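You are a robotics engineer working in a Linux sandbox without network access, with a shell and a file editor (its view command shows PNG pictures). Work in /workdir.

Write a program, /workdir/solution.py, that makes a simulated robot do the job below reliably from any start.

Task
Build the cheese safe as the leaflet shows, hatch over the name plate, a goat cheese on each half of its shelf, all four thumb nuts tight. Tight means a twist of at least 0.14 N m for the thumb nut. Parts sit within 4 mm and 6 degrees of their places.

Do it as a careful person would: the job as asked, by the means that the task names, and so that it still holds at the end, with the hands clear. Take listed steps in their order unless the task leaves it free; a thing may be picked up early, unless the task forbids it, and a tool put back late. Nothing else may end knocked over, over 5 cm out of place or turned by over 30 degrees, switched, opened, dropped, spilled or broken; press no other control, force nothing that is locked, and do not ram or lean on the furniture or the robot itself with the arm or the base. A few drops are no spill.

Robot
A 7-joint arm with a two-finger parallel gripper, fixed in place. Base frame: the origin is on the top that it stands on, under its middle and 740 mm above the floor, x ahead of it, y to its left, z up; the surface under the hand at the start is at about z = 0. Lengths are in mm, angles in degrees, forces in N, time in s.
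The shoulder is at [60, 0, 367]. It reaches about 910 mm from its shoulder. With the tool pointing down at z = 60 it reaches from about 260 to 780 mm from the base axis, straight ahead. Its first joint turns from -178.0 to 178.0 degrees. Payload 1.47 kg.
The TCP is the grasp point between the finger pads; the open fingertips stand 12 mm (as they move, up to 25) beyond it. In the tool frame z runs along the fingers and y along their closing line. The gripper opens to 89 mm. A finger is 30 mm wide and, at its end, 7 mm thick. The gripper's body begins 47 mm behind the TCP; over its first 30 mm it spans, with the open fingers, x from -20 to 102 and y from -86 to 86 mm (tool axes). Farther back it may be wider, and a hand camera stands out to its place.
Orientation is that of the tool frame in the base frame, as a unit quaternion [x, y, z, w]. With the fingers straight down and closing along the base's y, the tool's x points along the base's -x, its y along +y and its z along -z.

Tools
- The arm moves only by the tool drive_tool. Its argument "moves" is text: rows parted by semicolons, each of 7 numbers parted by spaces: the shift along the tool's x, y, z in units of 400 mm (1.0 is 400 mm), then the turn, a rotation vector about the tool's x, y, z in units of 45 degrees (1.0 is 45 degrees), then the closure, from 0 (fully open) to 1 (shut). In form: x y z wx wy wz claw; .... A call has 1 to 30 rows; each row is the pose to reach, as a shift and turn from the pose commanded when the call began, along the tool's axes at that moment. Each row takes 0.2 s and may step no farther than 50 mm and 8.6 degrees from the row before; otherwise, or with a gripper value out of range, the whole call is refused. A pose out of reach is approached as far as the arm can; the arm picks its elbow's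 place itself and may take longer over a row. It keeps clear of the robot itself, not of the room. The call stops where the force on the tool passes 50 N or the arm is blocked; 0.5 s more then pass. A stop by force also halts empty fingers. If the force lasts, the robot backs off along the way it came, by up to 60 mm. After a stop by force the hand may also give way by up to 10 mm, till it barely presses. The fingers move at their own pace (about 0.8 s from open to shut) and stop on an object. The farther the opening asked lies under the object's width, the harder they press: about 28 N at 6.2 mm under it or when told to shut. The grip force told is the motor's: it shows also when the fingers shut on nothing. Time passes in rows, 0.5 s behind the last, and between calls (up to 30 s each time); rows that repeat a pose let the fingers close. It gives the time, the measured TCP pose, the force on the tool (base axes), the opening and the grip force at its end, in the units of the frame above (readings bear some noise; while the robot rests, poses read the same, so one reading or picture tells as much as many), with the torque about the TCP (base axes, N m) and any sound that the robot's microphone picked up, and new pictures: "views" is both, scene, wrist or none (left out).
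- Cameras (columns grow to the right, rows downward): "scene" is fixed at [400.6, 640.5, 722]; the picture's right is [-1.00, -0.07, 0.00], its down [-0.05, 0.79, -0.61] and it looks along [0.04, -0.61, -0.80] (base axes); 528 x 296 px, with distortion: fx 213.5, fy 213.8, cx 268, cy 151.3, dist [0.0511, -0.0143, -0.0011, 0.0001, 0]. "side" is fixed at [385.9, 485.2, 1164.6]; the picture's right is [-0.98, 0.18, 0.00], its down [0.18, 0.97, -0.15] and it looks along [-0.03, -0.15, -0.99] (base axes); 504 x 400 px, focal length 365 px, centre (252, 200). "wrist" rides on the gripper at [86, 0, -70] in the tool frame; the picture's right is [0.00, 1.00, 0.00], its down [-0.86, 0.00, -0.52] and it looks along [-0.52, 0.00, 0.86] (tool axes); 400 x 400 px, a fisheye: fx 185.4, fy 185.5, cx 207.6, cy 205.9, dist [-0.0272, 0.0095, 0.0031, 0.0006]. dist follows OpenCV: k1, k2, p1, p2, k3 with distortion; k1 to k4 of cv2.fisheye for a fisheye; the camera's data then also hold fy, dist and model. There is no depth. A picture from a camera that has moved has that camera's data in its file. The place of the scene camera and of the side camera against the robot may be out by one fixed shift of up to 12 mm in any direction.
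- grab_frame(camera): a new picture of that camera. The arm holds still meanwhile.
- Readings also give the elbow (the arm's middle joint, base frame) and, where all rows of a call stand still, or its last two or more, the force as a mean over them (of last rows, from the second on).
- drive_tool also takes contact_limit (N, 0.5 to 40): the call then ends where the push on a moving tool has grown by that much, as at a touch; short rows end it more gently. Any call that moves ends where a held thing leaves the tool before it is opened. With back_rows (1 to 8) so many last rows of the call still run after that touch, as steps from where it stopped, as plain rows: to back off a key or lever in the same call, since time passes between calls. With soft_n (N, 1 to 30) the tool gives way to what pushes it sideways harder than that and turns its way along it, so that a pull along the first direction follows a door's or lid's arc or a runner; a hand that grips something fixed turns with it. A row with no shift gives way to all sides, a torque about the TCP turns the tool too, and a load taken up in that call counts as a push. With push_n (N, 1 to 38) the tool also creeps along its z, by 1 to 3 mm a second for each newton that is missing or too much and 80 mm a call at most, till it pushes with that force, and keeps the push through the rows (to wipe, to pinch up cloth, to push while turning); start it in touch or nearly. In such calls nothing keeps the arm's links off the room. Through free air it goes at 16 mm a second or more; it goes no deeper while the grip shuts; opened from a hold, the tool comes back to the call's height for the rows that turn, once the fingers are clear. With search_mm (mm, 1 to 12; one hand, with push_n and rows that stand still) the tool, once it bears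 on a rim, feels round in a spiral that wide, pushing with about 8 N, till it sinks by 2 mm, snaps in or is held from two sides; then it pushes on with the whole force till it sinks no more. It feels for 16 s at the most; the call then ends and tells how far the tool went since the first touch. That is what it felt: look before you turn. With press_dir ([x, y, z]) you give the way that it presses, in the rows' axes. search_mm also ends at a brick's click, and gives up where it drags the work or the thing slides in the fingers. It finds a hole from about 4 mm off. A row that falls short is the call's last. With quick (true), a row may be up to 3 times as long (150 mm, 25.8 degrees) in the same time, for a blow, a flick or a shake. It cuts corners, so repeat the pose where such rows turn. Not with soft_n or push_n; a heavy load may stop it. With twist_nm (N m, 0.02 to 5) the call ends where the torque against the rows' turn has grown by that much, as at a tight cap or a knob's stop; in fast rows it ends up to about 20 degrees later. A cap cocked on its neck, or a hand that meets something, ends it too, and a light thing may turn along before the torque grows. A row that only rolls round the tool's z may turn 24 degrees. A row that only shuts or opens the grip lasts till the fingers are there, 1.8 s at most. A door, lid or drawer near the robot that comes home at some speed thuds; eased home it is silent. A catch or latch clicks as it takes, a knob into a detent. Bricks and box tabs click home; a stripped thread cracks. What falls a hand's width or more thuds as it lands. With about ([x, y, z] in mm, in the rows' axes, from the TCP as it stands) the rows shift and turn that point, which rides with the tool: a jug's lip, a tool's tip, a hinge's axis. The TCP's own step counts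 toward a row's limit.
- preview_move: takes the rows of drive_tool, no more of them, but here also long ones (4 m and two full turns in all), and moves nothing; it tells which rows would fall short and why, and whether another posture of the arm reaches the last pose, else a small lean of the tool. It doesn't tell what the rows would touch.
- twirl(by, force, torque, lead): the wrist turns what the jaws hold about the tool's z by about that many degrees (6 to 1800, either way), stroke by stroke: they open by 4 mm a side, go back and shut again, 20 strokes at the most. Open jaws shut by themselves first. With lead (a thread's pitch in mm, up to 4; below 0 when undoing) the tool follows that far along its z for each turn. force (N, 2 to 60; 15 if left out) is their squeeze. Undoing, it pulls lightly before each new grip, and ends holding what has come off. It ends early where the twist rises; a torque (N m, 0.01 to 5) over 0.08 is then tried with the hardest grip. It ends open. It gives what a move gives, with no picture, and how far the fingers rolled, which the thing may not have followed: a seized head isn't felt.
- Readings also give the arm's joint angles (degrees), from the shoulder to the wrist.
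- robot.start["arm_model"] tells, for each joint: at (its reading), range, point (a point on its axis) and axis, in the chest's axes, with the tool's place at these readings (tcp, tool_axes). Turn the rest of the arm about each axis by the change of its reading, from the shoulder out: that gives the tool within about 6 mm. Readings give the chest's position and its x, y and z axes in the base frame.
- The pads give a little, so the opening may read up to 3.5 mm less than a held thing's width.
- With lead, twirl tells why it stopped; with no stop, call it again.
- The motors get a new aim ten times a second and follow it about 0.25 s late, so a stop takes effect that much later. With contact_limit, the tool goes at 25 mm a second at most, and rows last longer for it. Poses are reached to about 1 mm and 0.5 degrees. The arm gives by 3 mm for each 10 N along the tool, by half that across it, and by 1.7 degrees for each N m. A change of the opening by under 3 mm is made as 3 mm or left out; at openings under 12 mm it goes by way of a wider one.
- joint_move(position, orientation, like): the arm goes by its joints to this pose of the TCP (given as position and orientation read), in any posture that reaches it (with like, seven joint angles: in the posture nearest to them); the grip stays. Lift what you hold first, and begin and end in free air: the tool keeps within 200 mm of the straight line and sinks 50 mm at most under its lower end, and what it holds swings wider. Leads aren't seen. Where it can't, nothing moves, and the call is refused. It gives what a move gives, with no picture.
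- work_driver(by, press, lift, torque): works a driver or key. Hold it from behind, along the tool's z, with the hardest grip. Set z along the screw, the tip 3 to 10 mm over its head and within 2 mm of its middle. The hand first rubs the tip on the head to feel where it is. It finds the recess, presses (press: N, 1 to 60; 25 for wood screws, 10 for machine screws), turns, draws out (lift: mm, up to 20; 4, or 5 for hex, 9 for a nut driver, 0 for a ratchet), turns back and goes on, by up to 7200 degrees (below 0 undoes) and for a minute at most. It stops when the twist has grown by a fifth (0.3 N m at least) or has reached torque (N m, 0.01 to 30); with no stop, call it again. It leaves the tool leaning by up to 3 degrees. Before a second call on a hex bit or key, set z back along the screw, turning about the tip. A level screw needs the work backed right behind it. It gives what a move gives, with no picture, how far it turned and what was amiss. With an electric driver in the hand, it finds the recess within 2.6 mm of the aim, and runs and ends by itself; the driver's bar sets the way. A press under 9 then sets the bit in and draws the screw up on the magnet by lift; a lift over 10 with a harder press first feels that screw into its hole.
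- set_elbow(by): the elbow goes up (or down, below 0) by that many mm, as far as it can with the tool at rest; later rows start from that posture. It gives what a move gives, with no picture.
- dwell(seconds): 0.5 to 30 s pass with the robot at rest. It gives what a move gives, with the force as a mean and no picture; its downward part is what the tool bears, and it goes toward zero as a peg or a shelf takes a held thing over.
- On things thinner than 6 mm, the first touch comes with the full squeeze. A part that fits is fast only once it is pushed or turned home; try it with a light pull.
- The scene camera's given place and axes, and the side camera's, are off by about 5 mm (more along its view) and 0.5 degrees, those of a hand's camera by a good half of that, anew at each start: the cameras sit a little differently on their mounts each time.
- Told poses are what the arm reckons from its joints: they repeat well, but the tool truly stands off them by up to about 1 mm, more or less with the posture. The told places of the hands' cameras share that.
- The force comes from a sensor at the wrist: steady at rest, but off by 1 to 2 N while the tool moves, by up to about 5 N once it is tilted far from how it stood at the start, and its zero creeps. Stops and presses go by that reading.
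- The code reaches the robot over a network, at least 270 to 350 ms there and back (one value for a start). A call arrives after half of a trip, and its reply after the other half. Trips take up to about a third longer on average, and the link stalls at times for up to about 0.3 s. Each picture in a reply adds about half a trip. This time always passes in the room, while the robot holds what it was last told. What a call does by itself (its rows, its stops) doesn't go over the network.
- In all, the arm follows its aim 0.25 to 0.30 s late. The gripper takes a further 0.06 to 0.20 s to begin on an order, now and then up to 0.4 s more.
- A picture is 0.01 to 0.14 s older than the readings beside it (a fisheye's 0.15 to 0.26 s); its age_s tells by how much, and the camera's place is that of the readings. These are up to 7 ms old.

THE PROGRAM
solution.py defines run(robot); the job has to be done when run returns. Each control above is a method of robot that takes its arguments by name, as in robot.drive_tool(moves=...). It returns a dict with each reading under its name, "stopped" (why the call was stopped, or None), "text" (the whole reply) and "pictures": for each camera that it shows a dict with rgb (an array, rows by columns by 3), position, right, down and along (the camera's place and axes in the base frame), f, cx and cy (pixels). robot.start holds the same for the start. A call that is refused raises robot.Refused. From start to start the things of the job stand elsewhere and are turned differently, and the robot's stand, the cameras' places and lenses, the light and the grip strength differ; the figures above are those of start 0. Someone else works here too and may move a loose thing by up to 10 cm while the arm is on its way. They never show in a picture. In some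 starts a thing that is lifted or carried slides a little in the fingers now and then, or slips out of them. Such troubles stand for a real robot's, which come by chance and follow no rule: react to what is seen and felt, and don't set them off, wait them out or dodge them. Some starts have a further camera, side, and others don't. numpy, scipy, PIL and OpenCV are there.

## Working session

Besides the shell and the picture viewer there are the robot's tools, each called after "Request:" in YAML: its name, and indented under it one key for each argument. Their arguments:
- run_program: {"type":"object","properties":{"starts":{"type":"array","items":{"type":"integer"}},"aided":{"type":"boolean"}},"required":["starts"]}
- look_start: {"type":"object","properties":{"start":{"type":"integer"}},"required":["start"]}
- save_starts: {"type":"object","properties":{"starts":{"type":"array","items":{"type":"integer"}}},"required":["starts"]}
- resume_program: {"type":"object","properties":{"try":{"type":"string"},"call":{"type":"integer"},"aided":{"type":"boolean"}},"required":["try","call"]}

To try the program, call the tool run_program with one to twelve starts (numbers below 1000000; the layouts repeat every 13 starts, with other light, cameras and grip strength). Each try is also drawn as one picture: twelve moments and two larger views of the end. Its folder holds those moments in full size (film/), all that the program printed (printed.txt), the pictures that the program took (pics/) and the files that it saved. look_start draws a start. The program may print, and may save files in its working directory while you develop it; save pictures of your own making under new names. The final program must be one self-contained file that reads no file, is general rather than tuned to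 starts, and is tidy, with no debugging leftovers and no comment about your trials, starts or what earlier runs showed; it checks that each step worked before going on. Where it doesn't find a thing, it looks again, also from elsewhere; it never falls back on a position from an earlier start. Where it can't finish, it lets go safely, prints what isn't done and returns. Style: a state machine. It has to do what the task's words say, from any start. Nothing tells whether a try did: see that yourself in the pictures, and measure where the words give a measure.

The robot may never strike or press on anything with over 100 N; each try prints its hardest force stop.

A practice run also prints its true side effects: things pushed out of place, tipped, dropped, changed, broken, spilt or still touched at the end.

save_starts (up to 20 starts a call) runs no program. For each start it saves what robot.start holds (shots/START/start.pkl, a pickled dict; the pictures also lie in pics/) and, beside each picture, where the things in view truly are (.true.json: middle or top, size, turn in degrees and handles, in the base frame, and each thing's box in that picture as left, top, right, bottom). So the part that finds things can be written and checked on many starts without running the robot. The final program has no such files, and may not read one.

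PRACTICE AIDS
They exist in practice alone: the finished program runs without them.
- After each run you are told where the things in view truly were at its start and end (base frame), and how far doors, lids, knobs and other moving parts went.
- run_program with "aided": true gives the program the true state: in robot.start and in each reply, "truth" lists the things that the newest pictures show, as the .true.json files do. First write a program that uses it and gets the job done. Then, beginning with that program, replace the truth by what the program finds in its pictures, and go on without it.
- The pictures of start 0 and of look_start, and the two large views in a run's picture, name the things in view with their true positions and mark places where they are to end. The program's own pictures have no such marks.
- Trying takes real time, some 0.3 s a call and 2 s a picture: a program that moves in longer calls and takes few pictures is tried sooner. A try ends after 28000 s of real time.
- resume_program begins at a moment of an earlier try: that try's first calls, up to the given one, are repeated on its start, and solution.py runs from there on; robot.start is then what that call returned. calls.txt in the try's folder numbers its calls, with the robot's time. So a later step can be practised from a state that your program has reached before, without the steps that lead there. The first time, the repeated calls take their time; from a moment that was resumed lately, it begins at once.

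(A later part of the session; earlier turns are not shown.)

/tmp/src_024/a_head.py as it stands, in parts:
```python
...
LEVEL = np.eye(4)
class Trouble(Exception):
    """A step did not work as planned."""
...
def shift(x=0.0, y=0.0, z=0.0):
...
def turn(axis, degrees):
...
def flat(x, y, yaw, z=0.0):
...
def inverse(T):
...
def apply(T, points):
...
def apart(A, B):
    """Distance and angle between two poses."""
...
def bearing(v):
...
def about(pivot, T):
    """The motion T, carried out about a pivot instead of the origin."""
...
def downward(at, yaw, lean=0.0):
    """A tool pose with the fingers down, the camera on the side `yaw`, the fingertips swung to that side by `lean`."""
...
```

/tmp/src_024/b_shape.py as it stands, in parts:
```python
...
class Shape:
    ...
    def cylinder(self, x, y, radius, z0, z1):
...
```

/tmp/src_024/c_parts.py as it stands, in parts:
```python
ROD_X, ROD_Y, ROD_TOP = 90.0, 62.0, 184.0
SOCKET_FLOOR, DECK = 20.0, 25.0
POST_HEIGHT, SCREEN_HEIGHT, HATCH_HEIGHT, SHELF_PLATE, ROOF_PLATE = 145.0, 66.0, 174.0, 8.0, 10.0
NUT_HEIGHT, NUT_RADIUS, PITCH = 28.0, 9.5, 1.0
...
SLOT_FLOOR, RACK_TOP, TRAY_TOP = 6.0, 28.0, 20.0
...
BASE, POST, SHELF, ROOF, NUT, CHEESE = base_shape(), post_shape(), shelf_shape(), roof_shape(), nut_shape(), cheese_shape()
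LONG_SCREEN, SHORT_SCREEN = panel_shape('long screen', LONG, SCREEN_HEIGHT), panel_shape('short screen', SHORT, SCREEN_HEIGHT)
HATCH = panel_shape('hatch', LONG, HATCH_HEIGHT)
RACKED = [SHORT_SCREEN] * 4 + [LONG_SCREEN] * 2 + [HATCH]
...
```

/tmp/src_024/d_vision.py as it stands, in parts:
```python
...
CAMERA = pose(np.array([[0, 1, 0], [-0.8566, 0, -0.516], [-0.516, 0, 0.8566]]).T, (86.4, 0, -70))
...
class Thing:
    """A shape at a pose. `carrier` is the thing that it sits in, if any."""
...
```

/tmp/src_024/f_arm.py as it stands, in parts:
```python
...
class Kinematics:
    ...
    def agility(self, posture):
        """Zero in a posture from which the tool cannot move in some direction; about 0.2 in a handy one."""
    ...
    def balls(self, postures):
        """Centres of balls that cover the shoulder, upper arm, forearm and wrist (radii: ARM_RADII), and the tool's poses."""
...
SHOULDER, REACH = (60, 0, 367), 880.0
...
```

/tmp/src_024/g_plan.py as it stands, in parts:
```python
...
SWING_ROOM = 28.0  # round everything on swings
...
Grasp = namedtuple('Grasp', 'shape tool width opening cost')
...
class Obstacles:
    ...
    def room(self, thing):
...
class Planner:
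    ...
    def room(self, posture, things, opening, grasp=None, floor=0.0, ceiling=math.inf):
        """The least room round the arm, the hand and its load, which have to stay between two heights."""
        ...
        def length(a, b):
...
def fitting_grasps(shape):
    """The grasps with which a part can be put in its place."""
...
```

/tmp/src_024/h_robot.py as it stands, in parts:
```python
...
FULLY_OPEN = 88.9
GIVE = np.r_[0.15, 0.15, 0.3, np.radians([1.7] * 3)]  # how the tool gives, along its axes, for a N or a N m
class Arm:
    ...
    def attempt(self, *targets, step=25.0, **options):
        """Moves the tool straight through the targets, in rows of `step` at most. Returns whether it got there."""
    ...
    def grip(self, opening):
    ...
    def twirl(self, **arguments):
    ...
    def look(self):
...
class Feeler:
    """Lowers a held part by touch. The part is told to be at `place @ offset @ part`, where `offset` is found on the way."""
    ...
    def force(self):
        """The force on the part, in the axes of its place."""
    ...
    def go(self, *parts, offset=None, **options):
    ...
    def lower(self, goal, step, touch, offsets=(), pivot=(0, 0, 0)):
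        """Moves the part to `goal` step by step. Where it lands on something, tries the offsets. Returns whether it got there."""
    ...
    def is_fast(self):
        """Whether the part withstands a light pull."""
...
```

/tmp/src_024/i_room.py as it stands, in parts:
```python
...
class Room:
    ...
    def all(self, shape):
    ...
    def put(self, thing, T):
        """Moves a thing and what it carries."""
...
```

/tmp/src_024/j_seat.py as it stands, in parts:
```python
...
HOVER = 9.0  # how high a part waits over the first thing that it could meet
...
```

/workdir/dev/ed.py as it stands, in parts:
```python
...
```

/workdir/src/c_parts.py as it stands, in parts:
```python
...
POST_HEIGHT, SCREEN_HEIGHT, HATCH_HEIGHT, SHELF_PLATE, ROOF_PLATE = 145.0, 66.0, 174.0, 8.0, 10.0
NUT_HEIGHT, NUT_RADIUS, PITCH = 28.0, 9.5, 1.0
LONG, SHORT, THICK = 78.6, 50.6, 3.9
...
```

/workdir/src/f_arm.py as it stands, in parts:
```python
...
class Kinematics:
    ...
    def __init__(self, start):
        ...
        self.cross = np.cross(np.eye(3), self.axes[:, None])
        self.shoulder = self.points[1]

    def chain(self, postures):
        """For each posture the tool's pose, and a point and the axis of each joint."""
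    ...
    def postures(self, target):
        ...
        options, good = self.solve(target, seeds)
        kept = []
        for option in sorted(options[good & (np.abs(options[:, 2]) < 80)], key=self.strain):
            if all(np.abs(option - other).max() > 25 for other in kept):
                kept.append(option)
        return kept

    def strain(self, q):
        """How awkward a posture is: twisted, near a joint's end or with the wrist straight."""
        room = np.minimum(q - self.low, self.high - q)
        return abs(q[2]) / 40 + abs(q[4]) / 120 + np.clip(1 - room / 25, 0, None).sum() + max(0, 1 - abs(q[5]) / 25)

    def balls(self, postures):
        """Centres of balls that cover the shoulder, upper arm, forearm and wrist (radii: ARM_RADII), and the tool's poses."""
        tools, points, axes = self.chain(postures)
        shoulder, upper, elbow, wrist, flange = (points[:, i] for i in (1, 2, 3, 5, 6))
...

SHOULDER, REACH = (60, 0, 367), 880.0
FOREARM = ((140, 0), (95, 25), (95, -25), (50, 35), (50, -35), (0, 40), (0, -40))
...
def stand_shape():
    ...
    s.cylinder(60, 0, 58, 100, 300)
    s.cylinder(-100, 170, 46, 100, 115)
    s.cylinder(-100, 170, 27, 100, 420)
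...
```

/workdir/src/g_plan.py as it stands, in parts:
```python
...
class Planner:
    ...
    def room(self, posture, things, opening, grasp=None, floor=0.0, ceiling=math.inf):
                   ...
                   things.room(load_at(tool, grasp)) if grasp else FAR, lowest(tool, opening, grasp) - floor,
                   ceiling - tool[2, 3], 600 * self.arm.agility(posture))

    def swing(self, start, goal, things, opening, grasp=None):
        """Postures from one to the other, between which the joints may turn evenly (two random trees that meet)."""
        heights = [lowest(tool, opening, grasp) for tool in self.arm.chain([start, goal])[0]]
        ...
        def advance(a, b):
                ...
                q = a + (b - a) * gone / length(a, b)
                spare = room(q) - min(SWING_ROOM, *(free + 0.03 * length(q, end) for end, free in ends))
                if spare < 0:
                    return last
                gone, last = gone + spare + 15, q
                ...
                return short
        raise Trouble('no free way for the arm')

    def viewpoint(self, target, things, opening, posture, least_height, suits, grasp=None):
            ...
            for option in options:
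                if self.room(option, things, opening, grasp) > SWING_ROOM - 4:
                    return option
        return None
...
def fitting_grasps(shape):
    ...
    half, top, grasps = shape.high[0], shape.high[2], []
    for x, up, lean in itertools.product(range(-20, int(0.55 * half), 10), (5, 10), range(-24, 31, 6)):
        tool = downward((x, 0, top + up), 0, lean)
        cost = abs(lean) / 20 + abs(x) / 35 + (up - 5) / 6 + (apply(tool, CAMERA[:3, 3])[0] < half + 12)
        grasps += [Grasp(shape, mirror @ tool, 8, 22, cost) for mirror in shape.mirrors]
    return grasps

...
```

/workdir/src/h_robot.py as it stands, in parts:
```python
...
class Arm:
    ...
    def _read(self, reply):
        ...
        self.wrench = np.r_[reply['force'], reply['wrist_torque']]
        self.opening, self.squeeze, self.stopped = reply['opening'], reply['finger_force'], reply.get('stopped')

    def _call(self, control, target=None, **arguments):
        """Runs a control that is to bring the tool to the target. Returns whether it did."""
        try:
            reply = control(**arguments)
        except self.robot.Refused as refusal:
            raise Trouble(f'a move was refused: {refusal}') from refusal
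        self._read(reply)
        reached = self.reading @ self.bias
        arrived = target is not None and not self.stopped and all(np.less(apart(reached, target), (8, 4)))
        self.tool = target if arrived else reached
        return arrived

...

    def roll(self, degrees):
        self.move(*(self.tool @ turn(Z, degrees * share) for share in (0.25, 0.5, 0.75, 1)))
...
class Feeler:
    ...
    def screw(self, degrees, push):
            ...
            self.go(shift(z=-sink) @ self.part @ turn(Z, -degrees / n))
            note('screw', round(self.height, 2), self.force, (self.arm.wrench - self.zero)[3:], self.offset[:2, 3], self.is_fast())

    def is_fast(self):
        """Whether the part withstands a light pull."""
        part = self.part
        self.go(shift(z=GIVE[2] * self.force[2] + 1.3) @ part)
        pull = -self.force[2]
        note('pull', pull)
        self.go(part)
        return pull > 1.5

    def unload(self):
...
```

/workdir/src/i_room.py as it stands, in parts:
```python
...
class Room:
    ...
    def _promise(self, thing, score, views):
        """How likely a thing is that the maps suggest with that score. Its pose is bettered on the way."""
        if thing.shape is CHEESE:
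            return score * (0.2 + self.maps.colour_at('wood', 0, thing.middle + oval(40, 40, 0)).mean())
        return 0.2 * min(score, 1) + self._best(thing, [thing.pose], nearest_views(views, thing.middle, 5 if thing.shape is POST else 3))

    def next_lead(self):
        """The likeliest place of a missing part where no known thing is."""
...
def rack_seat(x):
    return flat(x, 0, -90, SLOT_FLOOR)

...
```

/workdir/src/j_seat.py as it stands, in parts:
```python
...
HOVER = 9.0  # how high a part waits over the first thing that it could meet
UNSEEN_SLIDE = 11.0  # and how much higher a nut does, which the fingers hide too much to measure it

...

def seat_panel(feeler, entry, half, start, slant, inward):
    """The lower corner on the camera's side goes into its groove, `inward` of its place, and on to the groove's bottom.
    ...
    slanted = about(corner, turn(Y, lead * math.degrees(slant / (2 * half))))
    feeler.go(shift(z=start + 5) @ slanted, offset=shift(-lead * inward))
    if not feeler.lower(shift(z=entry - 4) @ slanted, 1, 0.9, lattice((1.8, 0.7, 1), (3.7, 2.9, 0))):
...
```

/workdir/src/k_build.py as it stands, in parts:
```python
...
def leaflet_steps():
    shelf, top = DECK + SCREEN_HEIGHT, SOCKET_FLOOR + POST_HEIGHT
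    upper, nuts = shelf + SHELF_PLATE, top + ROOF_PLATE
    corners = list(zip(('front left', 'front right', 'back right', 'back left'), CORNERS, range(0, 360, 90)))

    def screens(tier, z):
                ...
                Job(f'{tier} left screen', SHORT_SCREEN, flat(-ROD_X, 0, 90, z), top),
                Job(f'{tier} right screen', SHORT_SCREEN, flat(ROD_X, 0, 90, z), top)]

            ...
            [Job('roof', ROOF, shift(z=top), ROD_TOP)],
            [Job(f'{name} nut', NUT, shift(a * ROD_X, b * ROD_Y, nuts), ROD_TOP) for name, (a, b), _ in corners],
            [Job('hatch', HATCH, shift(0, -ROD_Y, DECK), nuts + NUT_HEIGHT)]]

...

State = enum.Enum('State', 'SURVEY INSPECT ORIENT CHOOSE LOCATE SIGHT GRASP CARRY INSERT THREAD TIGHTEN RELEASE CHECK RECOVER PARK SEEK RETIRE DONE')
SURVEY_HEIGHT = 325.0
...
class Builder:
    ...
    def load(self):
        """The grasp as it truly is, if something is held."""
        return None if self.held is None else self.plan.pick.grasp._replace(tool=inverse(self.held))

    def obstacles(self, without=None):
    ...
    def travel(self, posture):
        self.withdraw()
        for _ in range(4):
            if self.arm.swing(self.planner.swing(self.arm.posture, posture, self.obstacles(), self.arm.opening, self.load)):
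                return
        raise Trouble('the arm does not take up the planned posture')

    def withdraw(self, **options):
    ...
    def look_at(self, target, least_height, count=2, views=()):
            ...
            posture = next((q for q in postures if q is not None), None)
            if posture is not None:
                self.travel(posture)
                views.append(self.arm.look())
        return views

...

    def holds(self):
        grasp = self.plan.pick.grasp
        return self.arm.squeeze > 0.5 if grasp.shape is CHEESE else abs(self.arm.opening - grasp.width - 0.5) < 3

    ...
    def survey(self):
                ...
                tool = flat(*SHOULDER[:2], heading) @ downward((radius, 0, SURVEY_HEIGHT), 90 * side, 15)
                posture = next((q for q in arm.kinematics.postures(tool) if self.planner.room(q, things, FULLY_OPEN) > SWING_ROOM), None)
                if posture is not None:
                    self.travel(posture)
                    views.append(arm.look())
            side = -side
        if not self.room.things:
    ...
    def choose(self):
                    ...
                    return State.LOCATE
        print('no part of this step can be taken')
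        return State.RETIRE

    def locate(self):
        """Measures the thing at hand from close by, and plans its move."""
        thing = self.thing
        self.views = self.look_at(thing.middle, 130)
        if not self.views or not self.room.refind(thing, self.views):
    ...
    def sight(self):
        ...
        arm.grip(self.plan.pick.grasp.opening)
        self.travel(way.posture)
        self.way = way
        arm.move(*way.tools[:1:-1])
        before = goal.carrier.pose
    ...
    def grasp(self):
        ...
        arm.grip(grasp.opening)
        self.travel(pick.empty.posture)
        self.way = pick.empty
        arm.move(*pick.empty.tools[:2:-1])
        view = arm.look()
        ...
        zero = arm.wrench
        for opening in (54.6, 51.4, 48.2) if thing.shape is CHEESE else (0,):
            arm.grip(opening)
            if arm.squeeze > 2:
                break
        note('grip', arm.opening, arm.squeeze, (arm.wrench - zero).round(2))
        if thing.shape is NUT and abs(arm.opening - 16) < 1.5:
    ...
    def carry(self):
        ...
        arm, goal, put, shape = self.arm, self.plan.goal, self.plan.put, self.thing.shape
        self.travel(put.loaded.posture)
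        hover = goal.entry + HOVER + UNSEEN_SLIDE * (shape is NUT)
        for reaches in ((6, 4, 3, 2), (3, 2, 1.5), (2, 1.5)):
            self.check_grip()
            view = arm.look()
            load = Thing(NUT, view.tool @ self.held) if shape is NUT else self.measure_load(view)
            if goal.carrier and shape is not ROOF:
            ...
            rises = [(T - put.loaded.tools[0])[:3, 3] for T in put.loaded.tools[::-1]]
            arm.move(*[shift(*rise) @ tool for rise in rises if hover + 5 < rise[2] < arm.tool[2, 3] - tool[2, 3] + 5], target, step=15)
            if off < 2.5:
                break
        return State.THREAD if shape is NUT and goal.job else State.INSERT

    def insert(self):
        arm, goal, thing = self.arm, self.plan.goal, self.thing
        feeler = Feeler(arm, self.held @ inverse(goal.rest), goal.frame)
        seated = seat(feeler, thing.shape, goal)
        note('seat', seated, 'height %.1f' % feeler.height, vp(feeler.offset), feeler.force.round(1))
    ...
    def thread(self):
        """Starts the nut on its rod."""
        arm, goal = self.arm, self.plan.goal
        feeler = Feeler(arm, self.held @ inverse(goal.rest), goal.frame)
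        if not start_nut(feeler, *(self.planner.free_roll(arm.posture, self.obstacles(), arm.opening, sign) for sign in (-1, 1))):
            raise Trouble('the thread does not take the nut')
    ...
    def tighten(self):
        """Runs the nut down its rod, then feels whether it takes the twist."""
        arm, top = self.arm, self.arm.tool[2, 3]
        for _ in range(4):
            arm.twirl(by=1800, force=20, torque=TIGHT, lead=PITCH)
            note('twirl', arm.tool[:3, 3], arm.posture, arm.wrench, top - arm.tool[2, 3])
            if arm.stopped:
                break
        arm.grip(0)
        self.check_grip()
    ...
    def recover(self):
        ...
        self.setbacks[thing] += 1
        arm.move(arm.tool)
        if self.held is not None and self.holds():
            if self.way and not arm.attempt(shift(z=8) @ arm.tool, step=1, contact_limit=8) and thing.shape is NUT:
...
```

```bash
cd /workdir; python - <<'E'
import pickle,glob,re
for f in sorted(glob.glob('/workdir/runs/02[0-4]_*/trace.txt')):
    kind=None;L=None
    for l in open(f):
        m=re.match(r' *\[(\d+)\] plan (\w+) ',l)
        if m: kind=m[2];pl=l.split('cost')[1].strip()
        m=re.match(r' *\[(\d+)\] grip ',l)
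        if m and kind=='cheese':
            L=L or {c:(kw,d) for c,n_,kw,d in pickle.load(open(f[:-9]+'log.pkl','rb'))[0]};c=int(m[1])
            print(f.split('/')[-2],[(round(88.9*(1-float(L[k][0]['moves'].split()[-1])),1),L[k][1]['opening'],L[k][1]['finger_force']) for k in range(c-2,c+4) if 'moves' in L[k][0]],pl[:40])
E
grep -n "cheese" runs/024_start59/trace.txt | tail -8 | cut -c1-140; tail -22 runs/024_start59/trace.txt | cut -c1-140
```

```text
021_start12 [(54.0, 54.4, 0.1), (50.5, 50.4, 0.1), (47.0, 49.6, 6.0), (47.0, 49.6, 5.8), (47.0, 49.6, 6.3)] 3.4 (0 0 25 180 0 0) (452 -51 100)
024_start54 [(54.6, 54.3, 0.0), (51.4, 51.3, 0.1), (48.2, 49.2, 1.7), (48.2, 49.2, 1.0), (48.2, 49.2, 1.5)] 2.7 (-0 0 27.21 127.28 127.28 0) (461 -5
024_start54 [(54.6, 54.9, 0.0), (51.4, 51.6, 0.0), (48.2, 48.3, 0.9), (48.2, 48.3, 1.6), (48.2, 48.3, 0.7)] 2.4 (-3.82 -2.2 29.97 -170 -45.55 -17.87
024_start59 [(54.6, 54.5, 0.1), (51.4, 51.1, 0.2), (48.2, 49.7, 4.3), (48.2, 49.7, 4.9), (48.2, 49.7, 5.1)] 3.3 (4.41 0 29.97 179.01 -0 -18.82) (410
024_start59 [(54.6, 55.2, 0.0), (51.4, 51.1, 0.0), (48.2, 48.0, 0.0), (48.2, 48.0, 0.2), (64.0, 64.1, 0.1), (64.0, 64.1, 0.2)] 3.3 (0 -4.41 29.97 -120.95 120.95 12.71)
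024_start60 [(54.6, 54.9, 0.1), (51.4, 51.6, 0.1), (48.2, 49.7, 3.0), (48.2, 49.7, 3.8), (48.2, 49.7, 3.6)] 2.5 (-0 0 27.21 173.87 46.59 0) (336 -14
024_start63 [(54.6, 54.4, 0.0), (51.4, 51.3, 0.3), (48.2, 49.6, 5.9), (48.2, 49.6, 5.5), (48.2, 49.6, 5.2)] 3.2 (2.2 -3.82 29.97 -84.69 -146.69 -8.9
024_start63 [(54.6, 55.1, 0.1), (51.4, 51.3, 0.0), (48.2, 49.0, 1.3), (48.2, 49.0, 1.9), (48.2, 49.0, 1.4)] 2.7 (-0 0 27.21 155.88 90 0) (442 -33 10
24:  [101] refind cheese 0.88 (713.6 72.1 19.1) (3 13.1)
244:  [804] refind cheese 0.8 (606.5 -4.9 14) (1.1 4)
245:  [804] plan cheese right cheese cost 3.3 (4.41 0 29.97 179.01 -0 -18.82) (410 -14 98)
271:  [845] placed cheese 0.64 (0.13 0.52 -0.31 0.01 -0.06 -0)
274:  [851] refind cheese 0.88 (713.6 71.9 19.2) (1 3.3)
275:  [851] plan cheese left cheese cost 3.3 (0 -4.41 29.97 -120.95 120.95 12.71) (473 -79 98)
279:grasp: the fingers do not hold the cheese
315:skipped left cheese
RECOVER call 884 t 1695 cpu 344
CHOOSE call 885 t 1707 cpu 344
LOCATE call 885 t 1707 cpu 344
locate: no free way for the arm
RECOVER call 885 t 1707 cpu 353
CHOOSE call 886 t 1718 cpu 353
LOCATE call 886 t 1718 cpu 354
locate: no free way for the arm
RECOVER call 886 t 1718 cpu 362
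CHOOSE call 887 t 1728 cpu 362
LOCATE call 887 t 1728 cpu 362
locate: no free way for the arm
RECOVER call 887 t 1728 cpu 371
CHOOSE call 888 t 1738 cpu 371
LOCATE call 888 t 1738 cpu 372
locate: no free way for the arm
RECOVER call 888 t 1738 cpu 381
CHOOSE call 889 t 1749 cpu 381
LOCATE call 889 t 1749 cpu 381
locate: no free way for the arm
RECOVER call 889 t 1749 cpu 391
CHOOSE call 890 t 1760 cpu 391
```

```bash
cd /workdir; sed -n 272,281p runs/024_start59/trace.txt | cut -c1-140; python - <<'E'
import pickle
L=pickle.load(open('/workdir/runs/024_start59/log.pkl','rb'))[0]
for c,n,kw,d in L:
    if 852<=c<=872 and isinstance(d,dict):
        if 'position' in d: print(c,n,d['position'],d['joint angles'],d['force'],d['opening'])
        elif d.get('truth'): print(c,[(t['centre'],t['tilt']) for t in d['truth'] if 'cheese' in t['name']])
E
```

```text
CHOOSE call 845 t 1426 cpu 125
LOCATE call 845 t 1426 cpu 127
  [851] refind cheese 0.88 (713.6 71.9 19.2) (1 3.3)
  [851] plan cheese left cheese cost 3.3 (0 -4.41 29.97 -120.95 120.95 12.71) (473 -79 98)
GRASP call 851 t 1436 cpu 129
  [856] last look 0.72 (0.2 0.6)
  [861] grip 48 0 (0.2 0.2 -0.3 -0.03 0.03 0)
grasp: the fingers do not hold the cheese
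RECOVER call 861 t 1455 cpu 129
CHOOSE call 864 t 1464 cpu 129
852 drive_tool [713.7, 72.1, 130.0] [7.0, 50.0, -1.0, 75.9, 1.1, 53.9, 95.6] [-0.1, 1.0, 0.1] 64.1
853 joint_move [733.9, 74.8, 170.5] [6.4, 58.8, -0.9, 52.3, 1.8, 74.3, 95.9] [-0.5, 1.0, -0.4] 64.1
854 joint_move [724.2, 70.3, 213.5] [5.6, 65.7, -0.7, 32.0, 2.4, 92.8, 96.6] [-0.1, 0.6, 0.4] 64.1
855 drive_tool [723.9, 69.6, 73.9] [5.8, 73.2, -1.2, 41.2, 3.0, 76.5, 95.9] [-0.4, 1.0, 0.4] 64.1
856 [([411.0, -13.0, 114.0], 0), ([715.0, 73.0, 21.0], 19)]
857 drive_tool [724.1, 71.1, 69.8] [5.8, 75.3, -1.1, 37.9, 3.0, 78.2, 96.0] [-0.5, 0.9, 0.1] 64.1
858 drive_tool [717.4, 71.3, 34.3] [6.0, 76.3, -1.2, 41.9, 3.2, 73.1, 95.8] [-0.6, 0.9, 0.3] 64.1
859 drive_tool [717.5, 71.3, 34.4] [6.0, 76.3, -1.2, 42.0, 3.2, 73.1, 95.8] [-0.6, 1.0, 0.3] 55.2
860 drive_tool [717.5, 71.3, 34.4] [6.0, 76.3, -1.2, 42.0, 3.2, 73.1, 95.8] [-0.6, 1.2, 0.5] 51.1
861 drive_tool [717.5, 71.3, 34.4] [6.0, 76.3, -1.2, 42.0, 3.2, 73.1, 95.9] [-0.4, 1.1, 0.0] 48.0
862 drive_tool [717.5, 71.3, 34.4] [6.0, 76.3, -1.2, 42.0, 3.2, 73.1, 95.9] [-0.5, 1.2, 0.3] 48.0
863 drive_tool [717.5, 71.3, 34.4] [6.0, 76.3, -1.2, 42.0, 3.2, 73.1, 95.8] [-0.3, 0.8, 0.5] 64.1
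864 drive_tool [722.7, 70.0, 212.8] [5.5, 71.8, -0.9, 21.0, 2.7, 98.6, 96.7] [-0.2, 1.1, 0.1] 64.1
865 drive_tool [722.6, 70.2, 212.8] [5.5, 71.7, -0.9, 21.1, 2.7, 98.6, 96.7] [-0.2, 1.0, 0.0] 64.1
866 drive_tool [722.6, 70.2, 212.8] [5.5, 71.7, -0.9, 21.1, 2.7, 98.6, 96.7] [-0.3, 1.1, 0.2] 64.1
867 drive_tool [722.6, 70.2, 212.8] [5.5, 71.7, -0.9, 21.1, 2.7, 98.6, 96.7] [-0.1, 1.3, 0.3] 64.1
868 drive_tool [722.6, 70.2, 212.8] [5.5, 71.7, -0.9, 21.1, 2.7, 98.6, 96.7] [-0.3, 0.9, 0.2] 64.1
869 drive_tool [722.6, 70.2, 212.8] [5.5, 71.7, -0.9, 21.1, 2.7, 98.6, 96.7] [-0.1, 1.1, 0.1] 64.1
870 drive_tool [722.6, 70.2, 212.8] [5.5, 71.7, -0.9, 21.1, 2.7, 98.6, 96.7] [-0.3, 1.1, 0.1] 64.1
871 drive_tool [722.6, 70.2, 212.8] [5.5, 71.7, -0.9, 21.1, 2.7, 98.6, 96.7] [-0.1, 0.9, 0.1] 64.1
872 drive_tool [722.6, 70.2, 212.8] [5.5, 71.7, -0.9, 21.1, 2.7, 98.6, 96.7] [-0.1, 1.1, -0.1] 64.1
```

```bash
cd /workdir; cat > /tmp/e.py <<'E'
exec(open('/workdir/dev/ed.py').read())
# --- postures
sub('f_arm',"""        self.shoulder = self.points[1]
""","""        self.shoulder = self.points[1]
        self.shunned = []  # postures that the arm has failed to take up
""")
sub('f_arm',"""        kept = []
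        for option in sorted(options[good & (np.abs(options[:, 2]) < 80)], key=self.strain):
            if all(np.abs(option - other).max() > 25 for other in kept):
                kept.append(option)
        return kept
""","""        kept = []
        for option in sorted(options[good & (np.abs(options[:, 2]) < 80) & (options[:, 3] < 166)], key=self.strain):
            if all(np.abs(option - other).max() > 25 for other in kept + self.shunned) and not self.behind_pole(option):
                kept.append(option)
        return kept

    def behind_pole(self, posture):
        \"\"\"Whether the arm reaches out on the far side of the pole, where it cannot swing to.\"\"\"
        (balls,), (tool,) = self.balls(posture)
        pole = np.subtract(POLE, SHOULDER[:2])
        points = np.vstack([balls, tool[:3, 3]])[:, :2] - SHOULDER[:2]
        beyond = points[np.linalg.norm(points, axis=1) > np.linalg.norm(pole)]
        return len(beyond) > 0 and bearing(beyond[0]) > bearing(pole)
""")
sub('f_arm',"SHOULDER, REACH = (60, 0, 367), 880.0","SHOULDER, POLE, REACH = (60, 0, 367), (-100, 170), 880.0")
sub('f_arm',"s.cylinder(-100, 170,","s.cylinder(*POLE,",3)
# --- swings
sub('g_plan',"""                   ceiling - tool[2, 3], 600 * self.arm.agility(posture))
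""","""                   ceiling - tool[2, 3])
""")
sub('g_plan',"""                spare = room(q) - min(SWING_ROOM, *(free + 0.03 * length(q, end) for end, free in ends))
""","""                spare = room(q) - min(SWING_ROOM, *(free + 0.03 * length(q, end) for end, free in ends))
                spare = min(spare, 600 * self.arm.agility(q) - min(SWING_ROOM, *(0.07 * length(q, end) - 12 for end, _ in ends)))
""")
sub('g_plan',"""                if self.room(option, things, opening, grasp) > SWING_ROOM - 4:
""","""                if self.suits(option, things, opening, grasp):
""")
sub('g_plan',"""    def swing(self, start, goal""","""    def suits(self, posture, things, opening, grasp=None):
        \"\"\"Whether a posture is an easy one to swing to and from.\"\"\"
        return self.room(posture, things, opening, grasp) > SWING_ROOM - 4 and self.arm.agility(posture) > 0.04

    def swing(self, start, goal""")
# --- panel grasps
sub('g_plan',"""    for x, up, lean in itertools.product(range(-20, int(0.55 * half), 10), (5, 10), range(-24, 31, 6)):
        tool = downward((x, 0, top + up), 0, lean)
        cost = abs(lean) / 20 + abs(x) / 35 + (up - 5) / 6 + (apply(tool, CAMERA[:3, 3])[0] < half + 12)
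        grasps += [Grasp(shape, mirror @ tool, 8, 22, cost) for mirror in shape.mirrors]
""","""    for x, up, lean in itertools.product(range(-21, int(0.55 * half), 7), (5, 10), range(-24, 31, 6)):
        cost = abs(lean) / 20 + abs(x) / 35 + (up - 5) / 6
        grasps += [Grasp(shape, mirror @ downward((x, 0, top + up), 0, lean), 8, 22, cost) for mirror in shape.mirrors]
""")
# --- arm
sub('h_robot',"""reply['finger_force'], reply.get('stopped')
""","""reply['finger_force'], reply.get('stopped')
        self.rolled = reply.get('fingers rolled', 0)

    @property
    def measured(self):
        return self.reading @ self.bias
""")
sub('h_robot',"""        reached = self.reading @ self.bias
        arrived = target is not None and not self.stopped and all(np.less(apart(reached, target), (8, 4)))
        self.tool = target if arrived else reached
""","""        arrived = target is not None and not self.stopped and all(np.less(apart(self.measured, target), (8, 4)))
        self.tool = target if arrived else self.measured
""")
sub('h_robot',"""    def roll(self, degrees):""","""    def descend(self, *targets):
        \"\"\"Moves down among the things, ready to stop at a touch.\"\"\"
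        self.move(*targets, step=12, contact_limit=10)

    def roll(self, degrees):""")
sub('h_robot',"""            note('screw', round(self.height, 2), self.force, (self.arm.wrench - self.zero)[3:], self.offset[:2, 3], self.is_fast())
""","")
sub('h_robot',"""        part = self.part
        self.go(shift(z=GIVE[2] * self.force[2] + 1.3) @ part)
        pull = -self.force[2]
        note('pull', pull)
        self.go(part)
        return pull > 1.5
""","""        part, slack = self.part, GIVE[2] * self.force[2]
        for lift in (1.0, 1.9, 2.8, 3.7):
            self.go(shift(z=slack + lift) @ part)
            fast = self.force[2] < -1.5
            if fast:
                break
        note('pull', lift, self.force[2])
        self.go(part)
        return fast
""")
# --- gauge
sub('i_room',"return flat(x, 0, -90, SLOT_FLOOR)","return flat(x, 0, 90, SLOT_FLOOR)")
sub('j_seat',"UNSEEN_SLIDE = 11.0  # and how much higher a nut does, which the fingers hide too much to measure it",
 "UNSEEN_SLIDE = 11.0  # and how much higher a nut or a panel does, whose place in the fingers the camera cannot measure")
sub('j_seat',"""def seat_panel(""","""def gauge_panel(feeler, half, outward, aside, level):
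    \"\"\"Touches a level surface beside the panel's way with each lower corner. Returns how the panel truly sits in the fingers.\"\"\"
    hover, sags = feeler.part, []
    beside = shift(y=aside) @ hover
    feeler.go(beside, step=6)
    for side in (1, -1):
        corner = (side * half, 0, 0)
        touching = shift(side * outward, aside, level) @ about(corner, turn(Y, side * math.degrees(8 / half)))
        feeler.go(shift(z=UNSEEN_SLIDE) @ touching, step=6)
        feeler.zero = feeler.arm.wrench
        if feeler.lower(shift(z=-8) @ touching, 1.3, 0.7):
            raise Trouble('the panel does not touch where it should')
        sags.append(apply(inverse(feeler.place) @ feeler.arm.measured @ feeler.held, corner)[2] - level)
        feeler.go(shift(z=UNSEEN_SLIDE) @ feeler.part, step=6)
    feeler.go(beside, hover, offset=LEVEL, step=6)
    pad, pitch = apply(inverse(feeler.held), (0, 0, 14)), (sags[0] - sags[1]) / (2 * half)
    pitch -= np.clip(pitch, -0.4 / half, 0.4 / half)
    note('gauge', sags, math.degrees(pitch))
    return feeler.held @ shift(z=-np.mean(sags) - pitch * pad[0]) @ about(pad, turn(Y, math.degrees(pitch)))


def seat_panel(""")
sub('j_seat',"feeler.go(shift(z=start + 5) @ slanted, offset=shift(-lead * inward))","feeler.go(shift(z=start + 3) @ slanted, offset=shift(-lead * inward), step=6)")
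sub('k_build',"flat(ROD_X, 0, 90, z), top)]","flat(ROD_X, 0, -90, z), top)]")
sub('k_build',"GRASP CARRY INSERT","GRASP CARRY GAUGE INSERT")
sub('k_build',"""        hover = goal.entry + HOVER + UNSEEN_SLIDE * (shape is NUT)
""","""        unseen = shape is NUT or shape in RACKED
        hover = goal.entry + HOVER + UNSEEN_SLIDE * unseen
""")
sub('k_build',"load = Thing(NUT, view.tool @ self.held) if shape is NUT else","load = Thing(shape, view.tool @ self.held) if unseen else")
sub('k_build',"""            arm.move(*[shift(*rise) @ tool for rise in rises if hover + 5 < rise[2] < arm.tool[2, 3] - tool[2, 3] + 5], target, step=15)
""","""            arm.descend(*[shift(*rise) @ tool for rise in rises if hover + 5 < rise[2] < arm.tool[2, 3] - tool[2, 3] + 5], target)
""")
sub('k_build',"""        return State.THREAD if shape is NUT and goal.job else State.INSERT

    def insert(self):
        arm, goal, thing = self.arm, self.plan.goal, self.thing
        feeler = Feeler(arm, self.held @ inverse(goal.rest), goal.frame)
""","""        return State.GAUGE if shape in RACKED else State.THREAD if shape is NUT and goal.job else State.INSERT

    def gauge(self):
        \"\"\"Feels how a panel sits in the fingers: on the rack, on the roof, or on the posts beside their grooves.\"\"\"
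        goal, shape = self.plan.goal, self.thing.shape
        spot = (0, 10.5, goal.entry) if not goal.job else (0, 22, ROOF_TOP - DECK) if shape is HATCH else (10, 10.5, goal.entry)
        self.held = gauge_panel(self.feeler(), shape.high[0], *spot) @ goal.rest
        if not self.reroute([goal]):
            raise Trouble(f'the {shape.name} cannot go to its place as it is held')
        return State.INSERT

    def insert(self):
        goal, thing, feeler = self.plan.goal, self.thing, self.feeler()
""")
sub('k_build',"""        arm, goal = self.arm, self.plan.goal
        feeler = Feeler(arm, self.held @ inverse(goal.rest), goal.frame)
        if not start_nut""","""        arm, feeler = self.arm, self.feeler()
        if not start_nut""")
sub('k_build',"""    def holds(self):
        grasp = self.plan.pick.grasp
        return self.arm.squeeze > 0.5 if""","""    def feeler(self):
        return Feeler(self.arm, self.held @ inverse(self.plan.goal.rest), self.plan.goal.frame)

    def grip_gently(self):
        \"\"\"Closes the jaws a little farther each time, until they just hold something soft. They cannot make small steps.\"\"\"
        for opening in np.arange(50.4, 43.5, -0.7):
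            self.arm.grip(opening + 4)
            self.arm.grip(opening)
            note('soft', opening, self.arm.opening, self.arm.squeeze)
            if self.arm.squeeze > 1.8:
                return

    def holds(self):
        grasp = self.plan.pick.grasp
        return self.arm.squeeze > 0.45 if""")
sub('k_build',"""        for opening in (54.6, 51.4, 48.2) if thing.shape is CHEESE else (0,):
            arm.grip(opening)
            if arm.squeeze > 2:
                break
""","""        if thing.shape is CHEESE:
            self.grip_gently()
        else:
            arm.grip(0)
""")
sub('k_build',"arm.move(*way.tools[:1:-1])","arm.descend(*way.tools[:1:-1])")
sub('k_build',"arm.move(*pick.empty.tools[:2:-1])","arm.descend(*pick.empty.tools[:2:-1])")
sub('c_parts',"NUT_HEIGHT, NUT_RADIUS, PITCH","ROOF_TOP = SOCKET_FLOOR + POST_HEIGHT + ROOF_PLATE\nNUT_HEIGHT, NUT_RADIUS, PITCH")
sub('k_build',"    upper, nuts = shelf + SHELF_PLATE, top + ROOF_PLATE\n","    upper = shelf + SHELF_PLATE\n")
sub('k_build',"b * ROD_Y, nuts), ROD_TOP)","b * ROD_Y, ROOF_TOP), ROD_TOP)")
sub('k_build',"DECK), nuts + NUT_HEIGHT)","DECK), ROOF_TOP + NUT_HEIGHT)")
# --- tighten
sub('k_build',"""        arm, top = self.arm, self.arm.tool[2, 3]
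        for _ in range(4):
            arm.twirl(by=1800, force=20, torque=TIGHT, lead=PITCH)
            note('twirl', arm.tool[:3, 3], arm.posture, arm.wrench, top - arm.tool[2, 3])
            if arm.stopped:
                break
""","""        arm, height = self.arm, self.arm.tool[2, 3]
        lowest_height = apply(self.plan.goal.place @ inverse(self.held), (0, 0, 0))[2] - 1
        for _ in range(7):
            arm.twirl(by=1800, force=20, torque=TIGHT, lead=PITCH)
            note('twirl', arm.rolled, arm.posture, arm.wrench, height - arm.tool[2, 3])
            if arm.stopped:
                break
            height = max(height - PITCH * arm.rolled / 360, min(lowest_height, height - 1))
            arm.move(shift(z=height - arm.tool[2, 3]) @ arm.tool)
""")
# --- travel, looks
sub('k_build',"""        self.withdraw()
        for _ in range(4):
            if self.arm.swing(self.planner.swing(self.arm.posture, posture, self.obstacles(), self.arm.opening, self.load)):
                return
        raise Trouble('the arm does not take up the planned posture')
""","""        \"\"\"Swings to the posture. Returns whether that could be done; if not, the posture is shunned from now on.\"\"\"
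        self.withdraw()
        for _ in range(3):
            path = self.planner.swing(self.arm.posture, posture, self.obstacles(), self.arm.opening, self.load)
            if not path:
                break
            if self.arm.swing(path):
                return True
        note('shun', self.arm.posture, posture.round(), bool(path))
        self.arm.kinematics.shunned.append(posture)
        return False

    def enter(self, way):
        \"\"\"Swings to the outer end of a way.\"\"\"
        if not self.travel(way.posture):
            raise Trouble('the arm cannot swing to where it is wanted')
""")
sub('g_plan',"""        raise Trouble('no free way for the arm')
""","""        return None
""")
sub('g_plan',"between which the joints may turn evenly (two random trees that meet).","between which the joints may turn evenly (two random trees that meet); or None.")
sub('k_build',"""            if posture is not None:
                self.travel(posture)
                views.append(self.arm.look())
""","""            if posture is not None and self.travel(posture):
                views.append(self.arm.look())
""")
sub('k_build',"""if self.planner.room(q, things, FULLY_OPEN) > SWING_ROOM), None)
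                if posture is not None:
                    self.travel(posture)
                    views.append(arm.look())
""","""if self.planner.suits(q, things, FULLY_OPEN)), None)
                if posture is not None and self.travel(posture):
                    views.append(arm.look())
""")
sub('k_build',"        self.travel(way.posture)\n        self.way = way\n","        self.enter(way)\n        self.way = way\n")
sub('k_build',"self.travel(pick.empty.posture)","self.enter(pick.empty)")
sub('k_build',"self.travel(put.loaded.posture)","self.enter(put.loaded)")
# --- choose / recover
sub('k_build',"""        print('no part of this step can be taken')
        return State.RETIRE
""","""        print('no part of this step can be taken')
        self.setbacks.clear()
        self.arm.kinematics.shunned.clear()
        unplaced = [thing for thing in self.loose_parts([job.shape for job in self.open_jobs]) if not thing.carrier]
        self.room.things = [thing for thing in self.room.things if thing not in unplaced]
        return State.SURVEY
""")
sub('k_build',"""        arm.move(arm.tool)
        if self.held is not None and self.holds():""","""        arm.attempt(arm.tool)
        if self.held is not None and self.holds():""")
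E
python /tmp/e.py; cat dev/dry.py; cat dev/smoke.py | head -40
```

```text
# dry run of the planning: perfect vision, perfect joints
exec(open('/workdir/dev/common.py').read())
class FakeView:
    def __init__(s,T): s.tool=T; s.eye=apply(T,CAMERA[:3,3])
LOG=[]
def note(*a):
    if a[0]=='plan': LOG.append(a)
    if a[0]=='centre': LOG.append((0,'cent',1,'cost %d'%a[1]))
def _attempt(s,*targets,step=25,**o):
    for T in targets:
        n=int(apart(s.tool,T)[0]/20+apart(s.tool,T)[1]/5)+1;A=s.tool
        for i in range(n):
            q,ok=s.kinematics.solve(blend(A,T,(i+1)/n),s.posture,15,False)
            if apart(s.kinematics.chain(q)[0][0],blend(A,T,(i+1)/n))[0]>2: s.stopped=None;return False
            s.posture=q[0];s.tool=blend(A,T,(i+1)/n)
    return True
def _swing(s,P): s.posture=np.array(P[-1]);s.tool=s.kinematics.chain(s.posture)[0][0];s.stopped=None;return True
def _grip(s,o): s.asked=o;s.opening=max(o,B.plan.pick.grasp.width if B.plan and o<B.plan.pick.grasp.width else 0);s.squeeze=3 if s.opening>o else 0
Arm.attempt,Arm.swing,Arm.grip,Arm.look=_attempt,_swing,_grip,lambda s:FakeView(s.tool)
fit=settle=support=lambda *a,**k:0.8
Room.refind=Room.in_place=lambda *a:True
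Builder.measure_load=lambda s,v:Thing(s.thing.shape,v.tool@s.held)
Builder.tighten=lambda s:State.RELEASE
def start_nut(f,a,b): LOG.append((0,'roll',1,'cost %d'%(a+b)));f.go(LEVEL);return True
def seat(f,shape,goal): f.go(LEVEL);return True
class Wood:
    def __init__(s,o,st,m): s.origin,s.step,s.m=o,st,m.astype(np.float32)
    def colours(s,*a): return s.m
    colour_at=Maps.colour_at
def world(n):
    global B
    B=load_state('/workdir/dev/w/%d_s.pkl'%n)[0];B.room.maps=Wood(*pickle.load(open('/workdir/dev/w/%d.pkl'%n,'rb')));B.steps=leaflet_steps();B.planner=Planner(B.planner.arm);B.room.covers=[Thing(t.shape,t.pose) for t in B.room.things if t.shape in (ROOF,SHELF)];return B
def dry(n,seed=0,flip=False):
    b=world(n);rng=np.random.default_rng(seed);LOG.clear();t0=time.process_time()
    if flip: b.room.one(BASE).pose=b.room.one(BASE).pose@turn(Z,180)
    for t in b.room.all(NUT) if seed else (): t.pose=about(t.middle,turn(Z,rng.uniform(0,360)))@t.pose
    def checkpoint(b,st):
        if st is State.RETIRE: raise SystemExit
    globals()['checkpoint']=checkpoint
    try: b.run(State.CHOOSE)
    except SystemExit: pass
    print(n,'cpu %.0f'%(time.process_time()-t0),' '.join(('%s'%a[1].split()[0][:4] if a[2] else '>'+a[1][:4])+a[3][5:] for a in LOG),'LEFT',[j.name for j in b.open_jobs],flush=True)
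    if b.open_jobs:
        m,b.room.maps,b.views=b.room.maps,None,[];save_state(b,State.CHOOSE,'/workdir/dev/w/%d_f.pkl'%n);b.room.maps=m
def failed(n):
    global B
    B=load_state('/workdir/dev/w/%d_f.pkl'%n)[0];B.room.maps=Wood(*pickle.load(open('/workdir/dev/w/%d.pkl'%n,'rb')));return B
if __name__=='__main__' and sys.argv[0].endswith('dry.py'):
    for a in sys.argv[1:]: dry(*map(int,a.split(',')))
# offline smoke test of the seat routines with a fake arm
exec(open('/workdir/dev/common.py').read())
class FA:
    wrench=np.zeros(6);tool=downward((400,0,200),0);n=0;floor=0;fast=False;rolled=0
    def move(s,*T,**o):
        for t in T:
            d=untwist(inverse(s.tool)@t)[5]; s.tool=t; z=(s.tool@held)[2,3]-s.floor
            if z<0: s.rolled+=math.degrees(d); s.fast|=s.rolled>400
        s.n+=1;s.wrench=np.r_[0,0,(-z if s.fast else max(0,-z))/0.3,0,0,0]
    deflection=Arm.deflection
for st in leaflet_steps():
    j=st[0];g=fitting_grasps(j.shape)[0];held=inverse(g.tool);a=FA();a.tool=shift(400,0,j.entry+HOVER)@g.tool
    f=Feeler(a,held,shift(400))
    if j.shape is NUT: a.floor=6.3; print(start_nut(f,100,200),a.n,a.rolled)
    else: print(j.name,seat(f,j.shape,Goal(j,1,j.seat,LEVEL,j.entry)),a.n)
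b=state('023_start49',100);K=b.arm.kinematics;q=b.arm.posture;print(vp(inverse(K.chain(q)[0][0])@K.chain(q+10*np.eye(7)[6])[0][0]))
```

```bash
cd /workdir; cat > /tmp/e.py <<'E'
exec(open('/workdir/dev/ed.py').read())
sub('k_build',"""        arm, height = self.arm, self.arm.tool[2, 3]
        lowest_height = apply(self.plan.goal.place @ inverse(self.held), (0, 0, 0))[2] - 1
""","""        arm, height, seated = self.arm, self.arm.tool[2, 3], (self.plan.goal.place @ inverse(self.held))[2, 3]
""")
sub('k_build',"min(lowest_height, height - 1))","seated - 2)")
E
python /tmp/e.py
sed -i 's/^Builder.tighten=.*/&\ngauge_panel=lambda f,*a:f.held\nBuilder.grip_gently=lambda s:s.arm.grip(0)/; s/B.steps=leaflet_steps();/B.steps=leaflet_steps();B.arm.kinematics.shunned=[];/; s/if st is State.RETIRE: raise/if st in (State.RETIRE,State.SURVEY): raise/' dev/dry.py
sed -i "s/    if a\[0\]=='plan': LOG.append(a)/    if a[0]=='plan': LOG.append(a); os.environ.get('V') and print(*map(fmt,a),round(B.obstacles(B.thing).hand_room(B.plan.put.loaded.tools[0],B.plan.put.grasp.opening),1))\n    if a[0]=='shun': print(*map(fmt,a))/" dev/dry.py
cat >> dev/smoke.py <<'E'
class GA(FA):
    measured=property(lambda s:s.tool)
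    def move(s,*T,**o):
        s.tool=T[-1];s.n+=1;z=apply(s.tool@true,[[-half,0,0],[half,0,0]])[:,2].min()-100
        s.wrench=np.r_[0,0,max(0,-z)/0.5,0,0,0]
for sh in (SHORT_SCREEN,HATCH):
  for k,sl,sw in ((0,0,0),(50,5,4),(121,3,-5)):
    g=fitting_grasps(sh)[k];held=inverse(g.tool);half=sh.high[0];true=shift(z=14+sl)@turn(Y,sw)@shift(z=-14)@held
    a=GA();a.tool=shift(400,0,120)@g.tool;h=gauge_panel(Feeler(a,held,shift(400)),half,10,10.5,100);print(vp(inverse(true)@h),a.n)
E
sed -i "s/^b=state('023_start49'.*//" dev/smoke.py; python dev/smoke.py; export OMP_NUM_THREADS=1; (V=1 python dev/dry.py 0 > /tmp/o0 2>&1 & V=1 python dev/dry.py 2,0,1 > /tmp/o1 2>&1; wait); cut -c1-140 /tmp/o0 | grep -v "^plan \(post\|nut\|cheese\)"; cut -c1-140 /tmp/o1| grep -v "^plan \(post\|nut\|cheese\)"; tail -qn1 /tmp/o0 /tmp/o1
```

```text
  [0] rest True 0 (0 0 3.6)
front left post True 26
  [0] rest True 0 (0 0 6.1)
lower back screen True 45
  [0] rest True 0 (0 0 5.6)
shelf True 25
left cheese True 7
  [0] rest True 0 (0 0 6.1)
upper back screen True 41
  [0] rest True -0 (0 0 5.6)
roof True 21
  [0] pull 3.7 0
  [0] nut at True 6.3 (0 0 3.22) (0 0) (0 0) 100 200
  [0] pull 3.7 0
  [0] nut at True 6.3 (0 0 4.95) (-1.8 0) (-1.8 0) 100 200
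  [0] pull 1 -3.33
True 48 600.0
  [0] rest True -0 (0 0 6.1)
hatch True 78
  [0] gauge (-0.4 -0.4) 0
[ 0.  -0.   0.4 -0.  -0.   0. ] 24
  [0] gauge (-0.4 5.93) -3.13
[-1.28  0.    1.37 -0.    0.87 -0.  ] 19
  [0] gauge (-1.67 5.93) -3.85
[-2.3   0.    1.22  0.    1.15  0.  ] 20
  [0] gauge (-0.4 -0.4) 0
[ 0.   0.   0.4 -0.  -0.   0. ] 24
  [0] gauge (-1.67 7.2) -2.94
[-3.47  0.    1.39 -0.    1.06 -0.  ] 19
  [0] gauge (-4.2 7.2) -3.86
[-4.37  0.    1.87  0.    1.14  0.  ] 21
plan short screen lower left screen cost 2.3 (14 0 76 180 0 0) (449 185 25) 6.0
plan short screen lower right screen cost 3.1 (14 0 76 180 0 0) (269 185 25) 6.0
plan long screen lower back screen cost 3.3 (42 0 76 180 0 0) (359 123 25) 6.0
plan shelf shelf cost 6.0 (0 -20 38 -97.52 -97.52 -45.48) (359 185 91) 10.8
plan short screen upper left screen cost 0.4 (0 0 71 180 0 0) (449 185 99) 17.6
plan short screen upper right screen cost 0.7 (0 0 71 179.75 -0 -9.42) (269 185 99) 17.1
plan long screen None cost 1.3 (74.6 0 62 166.3 -0 -68.88) (10 374 6) 12.0
plan long screen upper back screen cost 0.8 (0 0 71 180 0 0) (359 123 99) 21.9
plan roof roof cost 0.0 (0 0 40 0 180 0) (359 185 165) 36.9
plan hatch hatch cost 2.8 (0 0 184 179.75 -0 -9.42) (359 247 25) 8.2
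0 cpu 66 post9.4 post5.0 post1.1 post7.0 shor2.3 shor3.1 long3.3 shel6.0 chee3.1 chee2.2 shor0.4 shor0.7 >long1.3 long0.8 roof0.0 >nut4.7 nu
plan short screen lower left screen cost 2.2 (14 0 76 180 0 0) (493 -82 25) 6.0
plan short screen lower right screen cost 2.7 (14 0 76 180 0 0) (365 45 25) 6.0
plan long screen lower back screen cost 3.1 (42 0 76 180 0 0) (385 -63 25) 6.0
plan shelf shelf cost 2.5 (0 20 38 122.05 -122.05 10.68) (429 -18 91) 11.8
plan short screen upper left screen cost 0.3 (0 0 71 180 0 0) (493 -82 99) 17.6
plan short screen upper right screen cost 0.5 (0 0 71 180 0 0) (365 45 99) 17.6
plan long screen None cost 1.9 (74.6 0 62 166.3 -0 -68.88) (298 341 6) 12.0
plan long screen upper back screen cost 0.3 (0 0 71 180 0 0) (385 -63 99) 21.9
plan roof roof cost 0.0 (0 0 40 0 180 0) (429 -18 165) 36.9
plan hatch hatch cost 1.3 (0 0 179 180 0 0) (472 26 25) 4.7
2 cpu 81 post1.9 post1.1 post1.1 post2.3 shor2.2 shor2.7 long3.1 shel2.5 chee1.7 chee1.8 shor0.3 shor0.5 >long1.9 long0.3 roof0.0 >nut4.3 >n
0 cpu 66 post9.4 post5.0 post1.1 post7.0 shor2.3 shor3.1 long3.3 shel6.0 chee3.1 chee2.2 shor0.4 shor0.7 >long1.3 long0.8 roof0.0 >nut4.7 nut0.6 cent270 roll335 >nut4.0 nut0.6 cent235 roll330 >nut4.8 nut0.9 cent285 roll335 >nut5.3 nut3.7 cent290 roll330 hatc2.8 LEFT []
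2 cpu 81 post1.9 post1.1 post1.1 post2.3 shor2.2 shor2.7 long3.1 shel2.5 chee1.7 chee1.8 shor0.3 shor0.5 >long1.9 long0.3 roof0.0 >nut4.3 >nut6.7 nut0.9 cent315 roll330 >nut4.2 >nut6.0 nut0.5 cent290 roll330 >nut4.8 nut1.2 cent275 roll330 >nut4.8 nut2.4 cent275 roll330 hatc1.3 LEFT []
```

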